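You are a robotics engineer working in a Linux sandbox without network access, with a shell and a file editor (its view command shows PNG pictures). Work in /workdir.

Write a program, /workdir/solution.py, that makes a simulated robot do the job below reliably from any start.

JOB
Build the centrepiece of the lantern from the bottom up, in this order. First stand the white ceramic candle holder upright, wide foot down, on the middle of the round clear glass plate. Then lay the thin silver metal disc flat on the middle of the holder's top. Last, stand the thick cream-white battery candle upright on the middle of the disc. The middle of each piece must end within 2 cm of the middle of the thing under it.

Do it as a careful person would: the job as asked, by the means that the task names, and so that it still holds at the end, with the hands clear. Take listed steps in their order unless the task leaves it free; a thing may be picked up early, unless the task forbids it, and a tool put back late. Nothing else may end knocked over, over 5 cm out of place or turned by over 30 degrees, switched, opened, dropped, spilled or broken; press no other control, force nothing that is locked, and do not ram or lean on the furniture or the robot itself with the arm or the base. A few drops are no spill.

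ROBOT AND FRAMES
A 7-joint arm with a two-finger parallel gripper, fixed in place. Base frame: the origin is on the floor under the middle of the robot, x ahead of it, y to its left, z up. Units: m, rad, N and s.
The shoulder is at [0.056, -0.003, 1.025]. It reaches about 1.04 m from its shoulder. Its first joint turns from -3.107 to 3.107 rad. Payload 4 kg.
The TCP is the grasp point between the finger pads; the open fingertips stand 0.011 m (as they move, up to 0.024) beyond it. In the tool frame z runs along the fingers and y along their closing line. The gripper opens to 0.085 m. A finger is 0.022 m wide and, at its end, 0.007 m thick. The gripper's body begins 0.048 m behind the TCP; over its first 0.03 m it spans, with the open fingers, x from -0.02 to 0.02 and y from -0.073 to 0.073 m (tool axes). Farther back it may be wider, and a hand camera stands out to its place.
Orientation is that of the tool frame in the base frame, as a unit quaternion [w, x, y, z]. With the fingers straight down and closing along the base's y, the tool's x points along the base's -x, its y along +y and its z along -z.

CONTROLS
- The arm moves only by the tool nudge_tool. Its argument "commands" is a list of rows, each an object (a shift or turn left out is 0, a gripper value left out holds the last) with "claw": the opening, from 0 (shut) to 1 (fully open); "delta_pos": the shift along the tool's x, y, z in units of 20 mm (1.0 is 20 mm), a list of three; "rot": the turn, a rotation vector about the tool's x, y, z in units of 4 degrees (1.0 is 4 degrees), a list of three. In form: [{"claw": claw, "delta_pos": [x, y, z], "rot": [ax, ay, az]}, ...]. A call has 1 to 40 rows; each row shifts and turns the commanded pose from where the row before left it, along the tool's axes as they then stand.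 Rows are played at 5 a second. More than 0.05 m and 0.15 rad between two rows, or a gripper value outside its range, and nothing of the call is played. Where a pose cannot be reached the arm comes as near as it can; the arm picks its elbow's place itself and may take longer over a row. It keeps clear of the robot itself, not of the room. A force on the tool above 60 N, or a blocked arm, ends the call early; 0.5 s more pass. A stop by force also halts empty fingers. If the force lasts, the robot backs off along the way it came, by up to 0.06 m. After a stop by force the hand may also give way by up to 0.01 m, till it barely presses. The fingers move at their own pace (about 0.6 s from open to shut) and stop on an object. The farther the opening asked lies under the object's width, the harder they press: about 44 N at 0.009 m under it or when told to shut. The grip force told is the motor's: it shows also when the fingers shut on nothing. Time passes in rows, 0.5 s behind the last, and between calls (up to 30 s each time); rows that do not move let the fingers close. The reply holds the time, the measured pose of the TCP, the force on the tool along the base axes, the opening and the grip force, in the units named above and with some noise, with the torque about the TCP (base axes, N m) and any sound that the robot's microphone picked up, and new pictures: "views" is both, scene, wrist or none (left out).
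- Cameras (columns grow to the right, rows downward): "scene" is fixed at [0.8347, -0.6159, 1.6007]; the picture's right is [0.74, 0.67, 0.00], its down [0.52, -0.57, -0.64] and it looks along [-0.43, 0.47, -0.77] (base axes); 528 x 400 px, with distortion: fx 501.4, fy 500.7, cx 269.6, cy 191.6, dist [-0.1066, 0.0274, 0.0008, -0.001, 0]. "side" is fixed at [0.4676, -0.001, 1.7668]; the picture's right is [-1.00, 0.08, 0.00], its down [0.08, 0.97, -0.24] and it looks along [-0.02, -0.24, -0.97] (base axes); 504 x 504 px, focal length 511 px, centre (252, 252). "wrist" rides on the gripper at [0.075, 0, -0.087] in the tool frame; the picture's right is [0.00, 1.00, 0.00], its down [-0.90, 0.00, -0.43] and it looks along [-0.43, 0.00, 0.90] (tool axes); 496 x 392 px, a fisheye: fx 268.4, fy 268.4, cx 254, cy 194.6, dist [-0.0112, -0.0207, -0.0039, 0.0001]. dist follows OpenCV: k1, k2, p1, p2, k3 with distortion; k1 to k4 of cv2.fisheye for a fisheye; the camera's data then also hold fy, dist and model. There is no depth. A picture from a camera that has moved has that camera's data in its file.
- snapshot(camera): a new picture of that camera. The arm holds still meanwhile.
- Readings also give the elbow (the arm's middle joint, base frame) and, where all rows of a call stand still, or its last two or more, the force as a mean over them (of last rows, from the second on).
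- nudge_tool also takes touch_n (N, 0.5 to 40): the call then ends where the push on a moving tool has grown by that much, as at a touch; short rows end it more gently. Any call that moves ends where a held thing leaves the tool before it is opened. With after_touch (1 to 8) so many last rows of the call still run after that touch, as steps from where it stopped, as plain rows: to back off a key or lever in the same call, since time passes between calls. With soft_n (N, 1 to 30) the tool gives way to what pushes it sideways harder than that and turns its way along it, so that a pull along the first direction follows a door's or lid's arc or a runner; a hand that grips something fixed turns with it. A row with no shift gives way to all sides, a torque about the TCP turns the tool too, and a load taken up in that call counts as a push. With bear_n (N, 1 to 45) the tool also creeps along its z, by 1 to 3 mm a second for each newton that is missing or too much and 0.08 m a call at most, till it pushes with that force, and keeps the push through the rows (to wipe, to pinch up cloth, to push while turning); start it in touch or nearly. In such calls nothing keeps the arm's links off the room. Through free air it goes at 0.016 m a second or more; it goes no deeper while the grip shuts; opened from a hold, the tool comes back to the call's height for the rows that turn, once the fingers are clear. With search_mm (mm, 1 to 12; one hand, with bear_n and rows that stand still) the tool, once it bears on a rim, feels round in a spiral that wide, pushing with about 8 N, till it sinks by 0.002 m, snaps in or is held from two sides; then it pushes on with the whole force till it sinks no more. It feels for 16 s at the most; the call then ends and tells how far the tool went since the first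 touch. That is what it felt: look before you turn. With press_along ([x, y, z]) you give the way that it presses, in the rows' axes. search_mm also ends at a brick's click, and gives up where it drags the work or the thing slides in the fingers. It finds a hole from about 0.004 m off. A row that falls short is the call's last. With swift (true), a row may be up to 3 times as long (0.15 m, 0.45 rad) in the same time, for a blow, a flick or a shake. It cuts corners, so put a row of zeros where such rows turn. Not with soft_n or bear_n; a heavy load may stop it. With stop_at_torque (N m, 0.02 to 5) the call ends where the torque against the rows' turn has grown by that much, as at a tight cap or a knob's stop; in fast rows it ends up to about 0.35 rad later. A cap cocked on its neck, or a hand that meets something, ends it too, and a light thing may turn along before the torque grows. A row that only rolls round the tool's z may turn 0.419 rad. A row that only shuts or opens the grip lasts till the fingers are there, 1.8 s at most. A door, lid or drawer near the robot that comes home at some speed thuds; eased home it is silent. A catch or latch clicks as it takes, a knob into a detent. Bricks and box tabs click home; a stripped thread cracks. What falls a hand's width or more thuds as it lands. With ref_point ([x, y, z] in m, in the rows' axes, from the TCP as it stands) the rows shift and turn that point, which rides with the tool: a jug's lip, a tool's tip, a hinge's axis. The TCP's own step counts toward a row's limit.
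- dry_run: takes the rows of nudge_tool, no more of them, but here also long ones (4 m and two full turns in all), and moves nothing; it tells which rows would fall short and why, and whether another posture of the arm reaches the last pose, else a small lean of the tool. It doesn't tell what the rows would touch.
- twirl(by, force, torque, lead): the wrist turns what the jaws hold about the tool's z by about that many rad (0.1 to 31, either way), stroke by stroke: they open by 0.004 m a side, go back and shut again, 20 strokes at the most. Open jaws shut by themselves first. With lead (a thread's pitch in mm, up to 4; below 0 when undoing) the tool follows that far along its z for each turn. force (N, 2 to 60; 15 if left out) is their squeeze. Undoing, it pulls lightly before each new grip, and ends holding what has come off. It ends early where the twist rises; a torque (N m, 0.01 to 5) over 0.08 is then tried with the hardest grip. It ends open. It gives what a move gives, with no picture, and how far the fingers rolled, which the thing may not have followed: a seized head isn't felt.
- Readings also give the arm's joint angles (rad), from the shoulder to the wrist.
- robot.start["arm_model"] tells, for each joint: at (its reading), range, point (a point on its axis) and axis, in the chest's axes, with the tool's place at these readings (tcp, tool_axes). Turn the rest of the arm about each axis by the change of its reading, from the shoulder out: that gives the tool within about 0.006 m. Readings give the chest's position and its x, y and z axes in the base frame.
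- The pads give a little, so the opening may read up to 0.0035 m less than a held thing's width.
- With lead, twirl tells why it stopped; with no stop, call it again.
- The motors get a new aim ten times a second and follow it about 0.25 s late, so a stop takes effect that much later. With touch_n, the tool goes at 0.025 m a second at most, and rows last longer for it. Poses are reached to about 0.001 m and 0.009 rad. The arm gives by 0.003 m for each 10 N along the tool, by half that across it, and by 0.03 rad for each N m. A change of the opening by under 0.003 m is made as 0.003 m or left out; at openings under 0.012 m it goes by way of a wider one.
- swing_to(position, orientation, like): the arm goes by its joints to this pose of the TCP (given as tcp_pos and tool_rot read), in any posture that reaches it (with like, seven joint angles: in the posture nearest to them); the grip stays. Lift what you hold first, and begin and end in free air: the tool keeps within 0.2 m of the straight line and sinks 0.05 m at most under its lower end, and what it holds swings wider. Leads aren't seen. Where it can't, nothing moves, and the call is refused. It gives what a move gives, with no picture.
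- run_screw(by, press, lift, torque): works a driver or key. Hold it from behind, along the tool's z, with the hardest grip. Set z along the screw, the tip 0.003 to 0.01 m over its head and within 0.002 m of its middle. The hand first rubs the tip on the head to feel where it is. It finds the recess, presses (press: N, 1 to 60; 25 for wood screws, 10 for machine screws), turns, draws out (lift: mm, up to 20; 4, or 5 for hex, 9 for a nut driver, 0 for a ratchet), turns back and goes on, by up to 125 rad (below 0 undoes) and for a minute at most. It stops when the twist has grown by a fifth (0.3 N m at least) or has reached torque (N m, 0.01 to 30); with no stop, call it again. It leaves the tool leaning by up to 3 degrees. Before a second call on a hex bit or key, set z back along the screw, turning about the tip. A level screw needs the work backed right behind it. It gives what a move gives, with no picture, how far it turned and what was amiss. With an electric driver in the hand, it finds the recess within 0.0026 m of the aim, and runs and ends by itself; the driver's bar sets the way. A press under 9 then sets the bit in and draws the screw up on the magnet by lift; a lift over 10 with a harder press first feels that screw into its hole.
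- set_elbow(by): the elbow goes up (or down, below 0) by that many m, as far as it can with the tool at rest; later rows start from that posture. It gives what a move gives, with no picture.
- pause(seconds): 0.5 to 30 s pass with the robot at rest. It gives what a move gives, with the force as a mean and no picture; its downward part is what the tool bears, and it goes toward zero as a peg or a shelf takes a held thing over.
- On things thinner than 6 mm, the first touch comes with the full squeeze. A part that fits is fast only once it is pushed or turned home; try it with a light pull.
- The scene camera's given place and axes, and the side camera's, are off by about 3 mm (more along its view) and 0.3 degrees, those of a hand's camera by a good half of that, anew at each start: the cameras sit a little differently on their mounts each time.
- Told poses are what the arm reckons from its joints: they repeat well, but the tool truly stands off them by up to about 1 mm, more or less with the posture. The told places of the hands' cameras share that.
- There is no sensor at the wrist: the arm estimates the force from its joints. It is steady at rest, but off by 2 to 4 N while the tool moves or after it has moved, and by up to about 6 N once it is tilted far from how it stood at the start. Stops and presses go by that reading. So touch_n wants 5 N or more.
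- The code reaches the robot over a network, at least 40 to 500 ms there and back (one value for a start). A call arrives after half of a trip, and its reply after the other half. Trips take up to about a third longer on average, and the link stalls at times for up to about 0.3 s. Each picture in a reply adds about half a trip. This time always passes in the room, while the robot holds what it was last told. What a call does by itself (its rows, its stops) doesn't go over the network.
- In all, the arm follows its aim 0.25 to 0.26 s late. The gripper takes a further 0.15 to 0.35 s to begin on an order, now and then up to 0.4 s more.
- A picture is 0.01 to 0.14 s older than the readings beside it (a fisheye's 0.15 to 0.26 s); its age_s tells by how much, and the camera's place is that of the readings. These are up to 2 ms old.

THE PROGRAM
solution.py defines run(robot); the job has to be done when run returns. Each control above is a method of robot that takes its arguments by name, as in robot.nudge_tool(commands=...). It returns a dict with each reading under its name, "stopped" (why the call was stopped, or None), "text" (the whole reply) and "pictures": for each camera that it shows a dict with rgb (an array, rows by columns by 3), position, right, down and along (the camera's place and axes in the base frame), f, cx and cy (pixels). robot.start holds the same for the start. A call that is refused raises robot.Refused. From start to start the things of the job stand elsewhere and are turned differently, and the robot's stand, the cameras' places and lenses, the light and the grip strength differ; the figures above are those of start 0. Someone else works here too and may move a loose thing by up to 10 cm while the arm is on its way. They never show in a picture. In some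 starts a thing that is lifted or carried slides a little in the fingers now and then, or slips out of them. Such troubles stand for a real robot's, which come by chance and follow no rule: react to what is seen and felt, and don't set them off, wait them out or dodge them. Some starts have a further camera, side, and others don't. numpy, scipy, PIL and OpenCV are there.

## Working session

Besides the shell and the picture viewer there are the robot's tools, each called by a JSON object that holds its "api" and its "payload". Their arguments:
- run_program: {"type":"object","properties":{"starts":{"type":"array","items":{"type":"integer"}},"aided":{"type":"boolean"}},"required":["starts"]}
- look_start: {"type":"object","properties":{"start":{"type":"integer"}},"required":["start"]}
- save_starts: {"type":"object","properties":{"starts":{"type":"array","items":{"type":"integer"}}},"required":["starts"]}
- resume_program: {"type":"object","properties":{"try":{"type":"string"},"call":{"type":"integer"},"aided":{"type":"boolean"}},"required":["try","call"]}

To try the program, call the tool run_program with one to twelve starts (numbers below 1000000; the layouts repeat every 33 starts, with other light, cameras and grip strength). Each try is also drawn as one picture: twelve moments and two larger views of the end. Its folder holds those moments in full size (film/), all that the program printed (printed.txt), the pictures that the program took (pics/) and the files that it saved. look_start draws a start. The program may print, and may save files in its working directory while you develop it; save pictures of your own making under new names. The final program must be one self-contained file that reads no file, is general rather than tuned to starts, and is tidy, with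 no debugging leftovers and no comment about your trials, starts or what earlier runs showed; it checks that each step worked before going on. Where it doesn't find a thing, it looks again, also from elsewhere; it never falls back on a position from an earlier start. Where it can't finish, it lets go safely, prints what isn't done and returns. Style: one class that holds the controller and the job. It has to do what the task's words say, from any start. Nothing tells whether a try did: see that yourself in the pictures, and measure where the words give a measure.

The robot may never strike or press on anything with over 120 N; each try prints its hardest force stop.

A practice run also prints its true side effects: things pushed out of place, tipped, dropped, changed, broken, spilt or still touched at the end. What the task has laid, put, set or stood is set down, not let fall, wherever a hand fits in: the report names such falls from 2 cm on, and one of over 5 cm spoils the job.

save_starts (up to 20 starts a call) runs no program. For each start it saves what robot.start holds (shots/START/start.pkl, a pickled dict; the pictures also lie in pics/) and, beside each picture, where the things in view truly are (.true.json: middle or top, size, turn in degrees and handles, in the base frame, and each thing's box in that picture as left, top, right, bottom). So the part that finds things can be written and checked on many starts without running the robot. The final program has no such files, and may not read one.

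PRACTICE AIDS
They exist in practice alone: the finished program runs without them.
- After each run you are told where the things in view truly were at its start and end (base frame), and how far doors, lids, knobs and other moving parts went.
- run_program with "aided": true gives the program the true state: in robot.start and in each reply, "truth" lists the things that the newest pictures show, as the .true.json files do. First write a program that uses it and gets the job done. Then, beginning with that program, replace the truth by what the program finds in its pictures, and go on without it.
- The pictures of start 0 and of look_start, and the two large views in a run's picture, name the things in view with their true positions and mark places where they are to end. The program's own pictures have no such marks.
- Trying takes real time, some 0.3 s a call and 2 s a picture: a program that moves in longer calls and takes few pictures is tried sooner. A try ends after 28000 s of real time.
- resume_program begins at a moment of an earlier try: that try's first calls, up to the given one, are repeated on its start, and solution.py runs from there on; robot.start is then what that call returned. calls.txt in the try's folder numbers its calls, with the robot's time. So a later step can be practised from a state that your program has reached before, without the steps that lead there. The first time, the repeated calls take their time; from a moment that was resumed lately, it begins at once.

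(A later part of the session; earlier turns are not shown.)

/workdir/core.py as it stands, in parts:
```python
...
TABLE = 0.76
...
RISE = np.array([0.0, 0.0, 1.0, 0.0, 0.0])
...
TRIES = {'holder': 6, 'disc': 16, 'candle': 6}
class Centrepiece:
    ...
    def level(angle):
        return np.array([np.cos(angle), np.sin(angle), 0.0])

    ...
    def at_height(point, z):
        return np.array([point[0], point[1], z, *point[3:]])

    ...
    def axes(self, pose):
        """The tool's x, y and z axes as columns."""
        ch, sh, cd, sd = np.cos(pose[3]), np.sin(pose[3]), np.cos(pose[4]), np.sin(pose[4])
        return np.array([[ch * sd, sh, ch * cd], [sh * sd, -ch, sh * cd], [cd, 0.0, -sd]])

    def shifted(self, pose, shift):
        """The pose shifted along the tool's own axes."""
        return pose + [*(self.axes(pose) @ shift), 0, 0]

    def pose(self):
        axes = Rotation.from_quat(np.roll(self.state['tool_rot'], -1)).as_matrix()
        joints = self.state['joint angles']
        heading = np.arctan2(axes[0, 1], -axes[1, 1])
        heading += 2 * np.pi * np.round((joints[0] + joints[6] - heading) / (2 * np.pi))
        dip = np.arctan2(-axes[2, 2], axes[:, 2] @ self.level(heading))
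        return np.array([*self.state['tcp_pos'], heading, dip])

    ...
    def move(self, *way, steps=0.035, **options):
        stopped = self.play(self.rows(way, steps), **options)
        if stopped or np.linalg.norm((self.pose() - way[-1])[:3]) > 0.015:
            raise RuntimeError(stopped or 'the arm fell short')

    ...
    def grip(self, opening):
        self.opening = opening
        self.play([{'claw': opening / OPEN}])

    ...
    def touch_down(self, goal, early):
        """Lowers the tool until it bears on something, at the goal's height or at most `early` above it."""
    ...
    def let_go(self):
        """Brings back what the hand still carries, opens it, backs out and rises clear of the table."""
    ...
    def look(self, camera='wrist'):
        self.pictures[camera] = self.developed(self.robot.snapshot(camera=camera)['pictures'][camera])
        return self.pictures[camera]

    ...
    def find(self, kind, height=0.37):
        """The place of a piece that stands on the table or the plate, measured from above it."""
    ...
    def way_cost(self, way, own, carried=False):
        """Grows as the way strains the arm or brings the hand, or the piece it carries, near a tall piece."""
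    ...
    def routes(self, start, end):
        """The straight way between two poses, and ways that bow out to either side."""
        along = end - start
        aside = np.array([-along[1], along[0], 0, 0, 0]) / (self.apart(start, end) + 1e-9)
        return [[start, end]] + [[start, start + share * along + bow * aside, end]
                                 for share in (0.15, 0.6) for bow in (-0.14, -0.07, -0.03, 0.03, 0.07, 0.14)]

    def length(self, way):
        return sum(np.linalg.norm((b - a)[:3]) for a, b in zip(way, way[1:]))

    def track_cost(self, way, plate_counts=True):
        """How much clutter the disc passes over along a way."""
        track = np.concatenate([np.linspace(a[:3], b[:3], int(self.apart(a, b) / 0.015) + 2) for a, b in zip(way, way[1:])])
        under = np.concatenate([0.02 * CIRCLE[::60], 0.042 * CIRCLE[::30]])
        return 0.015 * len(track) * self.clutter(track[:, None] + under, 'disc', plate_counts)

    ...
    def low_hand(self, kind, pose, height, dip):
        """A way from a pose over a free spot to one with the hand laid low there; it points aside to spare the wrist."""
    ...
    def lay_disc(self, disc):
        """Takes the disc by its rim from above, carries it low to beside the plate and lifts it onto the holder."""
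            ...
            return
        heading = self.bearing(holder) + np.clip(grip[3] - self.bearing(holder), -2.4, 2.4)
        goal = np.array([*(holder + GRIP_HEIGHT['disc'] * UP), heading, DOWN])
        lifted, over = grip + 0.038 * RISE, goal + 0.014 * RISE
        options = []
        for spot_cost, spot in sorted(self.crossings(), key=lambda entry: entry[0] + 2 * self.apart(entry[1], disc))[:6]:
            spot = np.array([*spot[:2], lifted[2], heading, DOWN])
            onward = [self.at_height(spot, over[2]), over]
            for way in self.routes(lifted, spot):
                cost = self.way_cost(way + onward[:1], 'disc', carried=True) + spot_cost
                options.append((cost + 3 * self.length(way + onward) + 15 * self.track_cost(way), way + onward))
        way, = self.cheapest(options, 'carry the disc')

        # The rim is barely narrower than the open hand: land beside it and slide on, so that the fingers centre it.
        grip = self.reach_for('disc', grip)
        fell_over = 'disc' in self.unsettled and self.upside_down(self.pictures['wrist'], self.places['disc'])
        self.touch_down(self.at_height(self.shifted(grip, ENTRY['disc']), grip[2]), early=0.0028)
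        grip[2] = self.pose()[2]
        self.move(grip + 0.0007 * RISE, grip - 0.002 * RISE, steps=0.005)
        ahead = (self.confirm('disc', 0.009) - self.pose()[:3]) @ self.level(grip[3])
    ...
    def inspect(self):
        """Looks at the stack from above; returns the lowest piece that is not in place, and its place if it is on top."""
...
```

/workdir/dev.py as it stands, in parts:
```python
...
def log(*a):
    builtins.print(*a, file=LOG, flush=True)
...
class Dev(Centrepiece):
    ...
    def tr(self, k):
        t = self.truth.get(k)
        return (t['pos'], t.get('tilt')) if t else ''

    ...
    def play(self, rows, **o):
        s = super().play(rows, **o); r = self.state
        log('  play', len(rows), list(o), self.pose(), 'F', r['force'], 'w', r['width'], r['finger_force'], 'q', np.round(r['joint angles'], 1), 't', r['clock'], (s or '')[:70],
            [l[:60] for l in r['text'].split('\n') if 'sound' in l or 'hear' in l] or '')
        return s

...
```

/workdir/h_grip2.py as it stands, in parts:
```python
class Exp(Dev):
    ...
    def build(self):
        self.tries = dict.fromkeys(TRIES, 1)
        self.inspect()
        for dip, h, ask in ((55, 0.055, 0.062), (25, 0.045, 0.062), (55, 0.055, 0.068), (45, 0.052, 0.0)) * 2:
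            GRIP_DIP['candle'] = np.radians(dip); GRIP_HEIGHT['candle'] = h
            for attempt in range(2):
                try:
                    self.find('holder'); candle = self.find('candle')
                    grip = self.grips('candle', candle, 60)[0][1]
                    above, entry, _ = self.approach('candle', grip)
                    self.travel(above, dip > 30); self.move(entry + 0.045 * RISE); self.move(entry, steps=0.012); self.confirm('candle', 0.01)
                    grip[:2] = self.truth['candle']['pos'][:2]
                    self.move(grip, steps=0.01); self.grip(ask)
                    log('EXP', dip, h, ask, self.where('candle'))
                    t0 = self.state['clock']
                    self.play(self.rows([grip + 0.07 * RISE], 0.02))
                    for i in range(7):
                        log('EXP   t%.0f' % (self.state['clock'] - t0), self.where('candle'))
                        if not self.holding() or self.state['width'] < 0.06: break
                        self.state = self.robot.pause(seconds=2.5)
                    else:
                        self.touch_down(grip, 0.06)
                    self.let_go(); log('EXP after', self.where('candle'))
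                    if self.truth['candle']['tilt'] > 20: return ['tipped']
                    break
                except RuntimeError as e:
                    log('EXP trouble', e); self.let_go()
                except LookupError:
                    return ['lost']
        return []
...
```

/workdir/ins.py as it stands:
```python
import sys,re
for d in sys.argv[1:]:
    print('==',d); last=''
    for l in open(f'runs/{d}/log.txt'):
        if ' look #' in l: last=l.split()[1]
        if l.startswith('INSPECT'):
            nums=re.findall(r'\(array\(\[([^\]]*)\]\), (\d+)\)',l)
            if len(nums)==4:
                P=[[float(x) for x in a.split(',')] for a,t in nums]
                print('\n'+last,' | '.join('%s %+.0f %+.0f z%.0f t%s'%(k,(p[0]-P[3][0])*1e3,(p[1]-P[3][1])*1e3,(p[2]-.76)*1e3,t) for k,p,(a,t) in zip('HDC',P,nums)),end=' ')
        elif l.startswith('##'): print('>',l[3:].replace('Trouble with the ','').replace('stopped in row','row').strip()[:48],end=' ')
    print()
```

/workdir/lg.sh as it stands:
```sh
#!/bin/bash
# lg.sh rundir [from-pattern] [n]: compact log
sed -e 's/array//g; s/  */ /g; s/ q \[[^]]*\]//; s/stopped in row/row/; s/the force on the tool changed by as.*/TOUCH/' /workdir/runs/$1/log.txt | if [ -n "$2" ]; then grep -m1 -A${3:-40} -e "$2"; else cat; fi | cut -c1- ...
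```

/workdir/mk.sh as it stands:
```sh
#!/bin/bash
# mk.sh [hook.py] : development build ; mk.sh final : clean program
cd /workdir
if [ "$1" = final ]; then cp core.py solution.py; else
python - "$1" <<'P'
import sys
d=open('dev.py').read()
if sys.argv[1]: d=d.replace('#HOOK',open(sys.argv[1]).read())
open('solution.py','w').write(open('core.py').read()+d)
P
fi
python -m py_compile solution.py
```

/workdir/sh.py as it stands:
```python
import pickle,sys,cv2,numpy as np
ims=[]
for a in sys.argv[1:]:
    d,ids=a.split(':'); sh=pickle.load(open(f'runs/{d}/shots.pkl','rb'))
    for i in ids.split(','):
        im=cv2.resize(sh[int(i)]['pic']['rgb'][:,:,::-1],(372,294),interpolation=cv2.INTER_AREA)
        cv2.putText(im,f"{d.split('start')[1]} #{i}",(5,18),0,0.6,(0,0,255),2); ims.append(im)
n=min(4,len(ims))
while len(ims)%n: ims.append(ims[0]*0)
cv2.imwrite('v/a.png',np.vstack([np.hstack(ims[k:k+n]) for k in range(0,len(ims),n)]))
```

```bash
cd /workdir; python ins.py 021_start17 021_start20 | cut -c1-150 | sed 's/ H [^|]*|//; s/| C [^>]*//'; ./lg.sh 021_start20 "turn over" 8 | grep -v "^ look"; grep -n "" runs/021_start20/calls.txt | sed -n 72,84p | cut -c1-40
```

```text
== 021_start17

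#0 D -334 +13 z2 t0 > holder: the holder is not where it was 
#4 D -334 +13 z2 t0 
#11 D -334 +13 z2 t0 > DROP 0.06 > disc: dropped 
#17 D -139 -50 z2 t180 > drag 
#22 D -273 -86 z2 t180 > turn over 
#28 D -268 -89 z2 t180 > turn over 
#35 D -267 -91 z2 t180 > turn over 
#42 D -264 -90 z2 t180 > turn over 
#49 D -259 -93 z2 t180 > turn over 
#56 D -252 -95 z2 t180 > turn over 
#63 D -245 -97 z2 t180 > turn over 
#70 D -240 -100 z2 t180 > turn over 
#77 D -231 -102 z2 t180 > turn over 
#84 D -226 -105 z2 t180 > disc: there is no clear way to carry the disc 
#88 D -226 -105 z2 t180 > disc: there is no clear way to carry the disc 
#91 D -226 -105 z2 t180 > disc: there is no clear way to carry the disc 
#94 D -226 -105 z2 t180 > drag 
#98 D -259 -47 z2 t180 > turn over 
#104 D -255 -47 z2 t180 > left ['disc', 'candle'] t 658 
== 021_start20

#0 D -131 -422 z2 t0 
#6 D -131 -422 z2 t0 > disc: the disc is not where it was 
#11 D -86 -477 z2 t0 > drag 
#16 D -104 -410 z2 t0 > DROP 0.06 > disc: dropped 
#22 D -31 -167 z2 t180 > turn over 
#32 D -29 -163 z2 t180 > turn over 
#39 D -28 -159 z2 t180 > turn over 
#46 D -21 -155 z2 t180 > turn over 
#53 D -15 -153 z2 t180 > turn over 
#60 D -8 -153 z2 t180 > turn over 
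#67 D -2 -152 z2 t180 > turn over 
#74 D +3 -151 z2 t180 > turn over 
#81 D +9 -151 z2 t180 > turn over 
#88 D +19 -151 z2 t180 > turn over > disc: there is no clear way to turn the disc ove 
#95 D +21 -151 z2 t180 > DROP 0.088 > disc: dropped 
#101 D -17 -73 z19 t154 > drag 
#106 D -17 -74 z19 t155 > drag 
#111 D -17 -74 z19 t155 > left ['disc', 'candle'] t 646 
## turn over
 plan turn the disc over 0.16 [([[0.572,-0.245,0.82,0.776,1.571],[0.572,-0.245,0.82,0.776,0.314],[0.572,-0.245,0.802,0.776,0.314]])]
 play 20 [] [ 0.5714 -0.2445 0.8165 0.7683 0.3126] F [-2.7, 0.3, 4.2] w 0.083 23.2 t 169.2 
 play 14 ['touch_n'] [ 0.5726 -0.2437 0.804 0.7775 0.314 ] F [-1.4, -0.4, 4.8] w 0.083 23.2 t 171.8 row 10: TOUCH
 touch above 2.0 [ 0.5723 -0.245 0.802 0.7756 0.3142]
 play 9 [] [ 0.5486 -0.2678 0.8038 0.7767 0.3114] F [1.0, 3.1, 10.9] w 0.083 23.3 t 174.2 
 play 1 [] [ 0.5486 -0.2676 0.8038 0.7763 0.3104] F [-1.5, 1.2, 4.4] w 0.0853 0.1 t 175.9 
 play 14 [] [ 0.4869 -0.3284 1.0072 0.7739 0.3142] F [-0.9, 0.2, 3.8] w 0.0853 0.1 t 179.3 
 play 12 [] [ 0.5705 -0.0755 1.0689 -0.1481 1.1318] F [-0.2, -0.1, -0.3] w 0.0853 0.1 t 182.9 
72:72 139.1 s nudge_tool
73:73 139.2 s snapshot
74:74 141.7 s nudge_tool
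75:75 141.8 s snapshot
76:76 145.0 s nudge_tool
77:77 145.1 s snapshot
78:78 145.4 s snapshot
79:79 145.6 s snapshot
80:80 145.8 s snapshot
81:81 149.2 s nudge_tool
82:82 149.3 s snapshot
83:83 152.3 s nudge_tool
84:84 154.6 s nudge_tool
```

```bash
cd /workdir; python - <<'P'
s=open('core.py').read()
def rep(a,b):
    global s
    assert s.count(a)==1,(s.count(a),a)
    s=s.replace(a,b)
rep('''            for way in self.routes(lifted, spot):
                cost = self.way_cost(way + onward[:1], 'disc', carried=True) + spot_cost
                options.append((cost + 3 * self.length(way + onward) + 15 * self.track_cost(way), way + onward))
''','''            for way, extra in [(way, 0) for way in self.routes(lifted, spot)] + [([lifted, self.at_height(lifted, over[2])], 3)]:
                cost = self.way_cost(way + onward[:1], 'disc', carried=True) + spot_cost + extra
                options.append((cost + 3 * self.length(way + onward) + 15 * self.track_cost(way + [spot]), way + onward))
''')
open('core.py','w').write(s)
P
cat > h_turn.py <<'P'
class Exp(Dev):
    def upside_down(self, p, d): return True
    def build(self):
        self.tries = dict.fromkeys(TRIES, 1); self.inspect(); self.find('holder'); self.find('candle')
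        self.crossings = lambda: [(0, self.places['disc'])]
        self.routes = lambda a, b: [[a, b]]
        for self.par in ((30, 15, 0.078, 0.004), (0, 10, 0.081, 0.006), (25, 18, 0.081, 0.004), (30, 15, 0.078, 0.004), (0, 14, 0.081, 0.006), (20, 15, 0.081, 0.004)):
            for _ in range(3):
                try:
                    self.unsettled['disc'] = 0; self.done = False
                    self.lay_disc(self.find('disc'))
                except RuntimeError as e: log('EXP trouble', e)
                self.let_go(); self.look('scene'); self.look('side'); log('EXP after', self.tr('disc'))
                if self.done: break
        return []
    def see(self, tag):
        self.look(); self.look('scene'); t = self.truth['disc']; log('EXP', self.par, tag, t['tilt'], np.round(self.axes(self.pose()).T @ (t['pos'] - self.pose()[:3]) * 1000), self.state['force'], self.state['finger_force'])
    def turn_disc_over(self):
        beta, dip, ask, press = self.par
        start = self.pose(); lifted = self.at_height(start, TABLE + 0.06)
        *way, low = self.low_hand('disc', lifted, 0.042, np.radians(dip))
        self.see('taken')
        if beta:
            b = np.radians(beta)
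            pinch = self.shifted(start, (0, 0, 0.008))
            self.move(*[self.shifted(pinch + [0, 0, 0.002 + 0.0115 * np.sin(a), 0, a], (0, 0, -0.008)) for a in np.linspace(0, b, 6)[1:]])
            self.see('tilted')
            self.move(self.at_height(self.pose(), lifted[2]), steps=0.013)
        self.move(lifted, *way, steps=0.013)
        self.see('low')
        self.touch_down(low, early=0.012)
        if ask != self.opening: self.grip(ask)
        self.see('down')
        self.carried = None
        self.move(self.pose() - press * RISE, self.pose() - [*(0.03 * self.level(low[3])), 0, 0] - (press + 0.003) * RISE, steps=0.004)
        self.see('pulled'); self.done = True
JOB = Exp
P
./mk.sh h_turn.py; ./lg.sh 021_start20 "DROP 0.088" 45 | grep -A12 "plan drag" | grep -v "^ look"; python sh.py 021_start20:101,103,104,105
```

```text
 plan drag the disc 1.43 [([0.55,-0.285,0.763]),([0.571,-0.178,1.01,0.895,0.733]),([0.571,-0.178,0.787,0.895,0.733]),([0.535,-0.314,0.787,0.895,0.733])]
 play 12 [] [ 0.5718 -0.1782 1.0107 0.8992 0.7276] F [-0.5, 0.7, 2.5] w 0.0853 0.1 t 593.2 
 play 5 [] [ 0.5711 -0.1784 0.8462 0.9035 0.7332] F [-1.4, 1.0, 2.2] w 0.0853 0.0 t 594.8 
 confirm disc (0.52, ([5.8, 4.1]), ([7.9, 7.6])) (([ 0.584, -0.153, 0.779]), 154)
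 play 1 [] [ 0.5708 -0.1784 0.8464 0.9007 0.736 ] F [-1.2, 1.4, 2.3] w 0.0204 0.1 t 596.7 
 play 2 [] [ 0.5709 -0.1787 0.8162 0.8922 0.7326] F [-1.4, 1.6, 2.1] w 0.0204 0.1 t 597.7 
 play 18 ['touch_n'] [ 0.5713 -0.1782 0.7974 0.8922 0.7326] F [-1.3, 0.1, 3.9] w 0.0204 0.1 t 599.9 row 8: TOUCH
 play 13 ['touch_n'] [ 0.5715 -0.1786 0.7971 0.903 0.7356] F [-1.2, 0.4, 3.7] w 0.0204 0.3 t 601.1 row 3: TOUCH
 touch above 10.5 [ 0.5712 -0.1783 0.7866 0.8951 0.733 ]
 play 18 ['bear_n', 'press_along'] [ 0.5372 -0.3091 0.7834 0.8958 0.7191] F [-0.2, 5.9, 11.1] w 0.0204 0.8 t 605.3 
 play 3 [] [ 0.5325 -0.3175 0.8128 0.8929 0.74 ] F [-0.5, 0.6, 1.7] w 0.0204 0.1 t 606.5 
 play 12 [] [ 0.4921 -0.3685 1.0102 0.8929 0.74 ] F [-1.0, -0.5, 1.4] w 0.0204 0.0 t 609.7 
```

{"api": "run_program", "payload": {"starts": [13], "aided": true}}

```text
start 13: the program ran to its end; ended at 353 s after 278 calls; force stops 0; side effects: none; picture: runs/022_start13/film.png
truly, at the start (base frame, m): candle holder middle [0.328, -0.612, 0.818], turned 158.0 degrees; round glass plate top [0.51, -0.482, 0.764], turned -45.0 degrees; metal disc middle [0.205, -0.486, 0.762], turned 144.0 degrees; battery candle middle [0.417, -0.714, 0.811], turned -45.0 degrees; metal disc top [0.205, -0.486, 0.763], turned 144.0 degrees; adhesive tube cap middle [0.378, -0.24, 0.779], turned -54.0 degrees; wooden slat middle [0.438, -0.34, 0.773], turned 56.0 degrees; small wooden block middle [0.283, -0.714, 0.765], turned 35.0 degrees; craft adhesive tube middle [0.428, -0.203, 0.771], turned -54.0 degrees; battery candle button middle [0.39, -0.686, 0.778], slid to -0.0 (shut 0.0, open 0.003)
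truly, at the end (base frame, m): candle holder middle [0.328, -0.612, 0.818], turned 158.0 degrees; round glass plate top [0.51, -0.482, 0.764], turned -45.0 degrees; metal disc middle [0.305, -0.406, 0.762], turned -62.0 degrees; battery candle middle [0.417, -0.714, 0.811], turned -45.0 degrees; metal disc top [0.305, -0.406, 0.763], turned -62.0 degrees; wooden slat middle [0.438, -0.34, 0.773], turned 56.0 degrees; adhesive tube cap middle [0.383, -0.231, 0.779], turned -54.0 degrees; battery candle button middle [0.39, -0.686, 0.778], slid to -0.0 (shut 0.0, open 0.003); small wooden block middle [0.283, -0.714, 0.765], turned 35.0 degrees; round glass plate middle [0.51, -0.482, 0.762], turned -45.0 degrees; craft adhesive tube middle [0.433, -0.194, 0.771], turned -54.0 degrees; wooden finial middle [0.34, -0.778, 0.785], turned -45.0 degrees; small wooden block middle [0.205, -0.785, 0.765], turned -57.0 degrees; small wooden block middle [0.257, -0.787, 0.765], turned -37.0 degrees; wooden slat middle [0.556, -0.633, 0.773], turned 51.0 degrees
truly, parts that move: battery candle button slides from 0 (shut) to 3 (open) mm: -0 at the start, -0 to -0 on the way, -0 at the end; loaded glue stick slides from 0 (shut) to 134 (open) mm: 0 at the start, 0 to 0 on the way, 0 at the end
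left [] t 353
```

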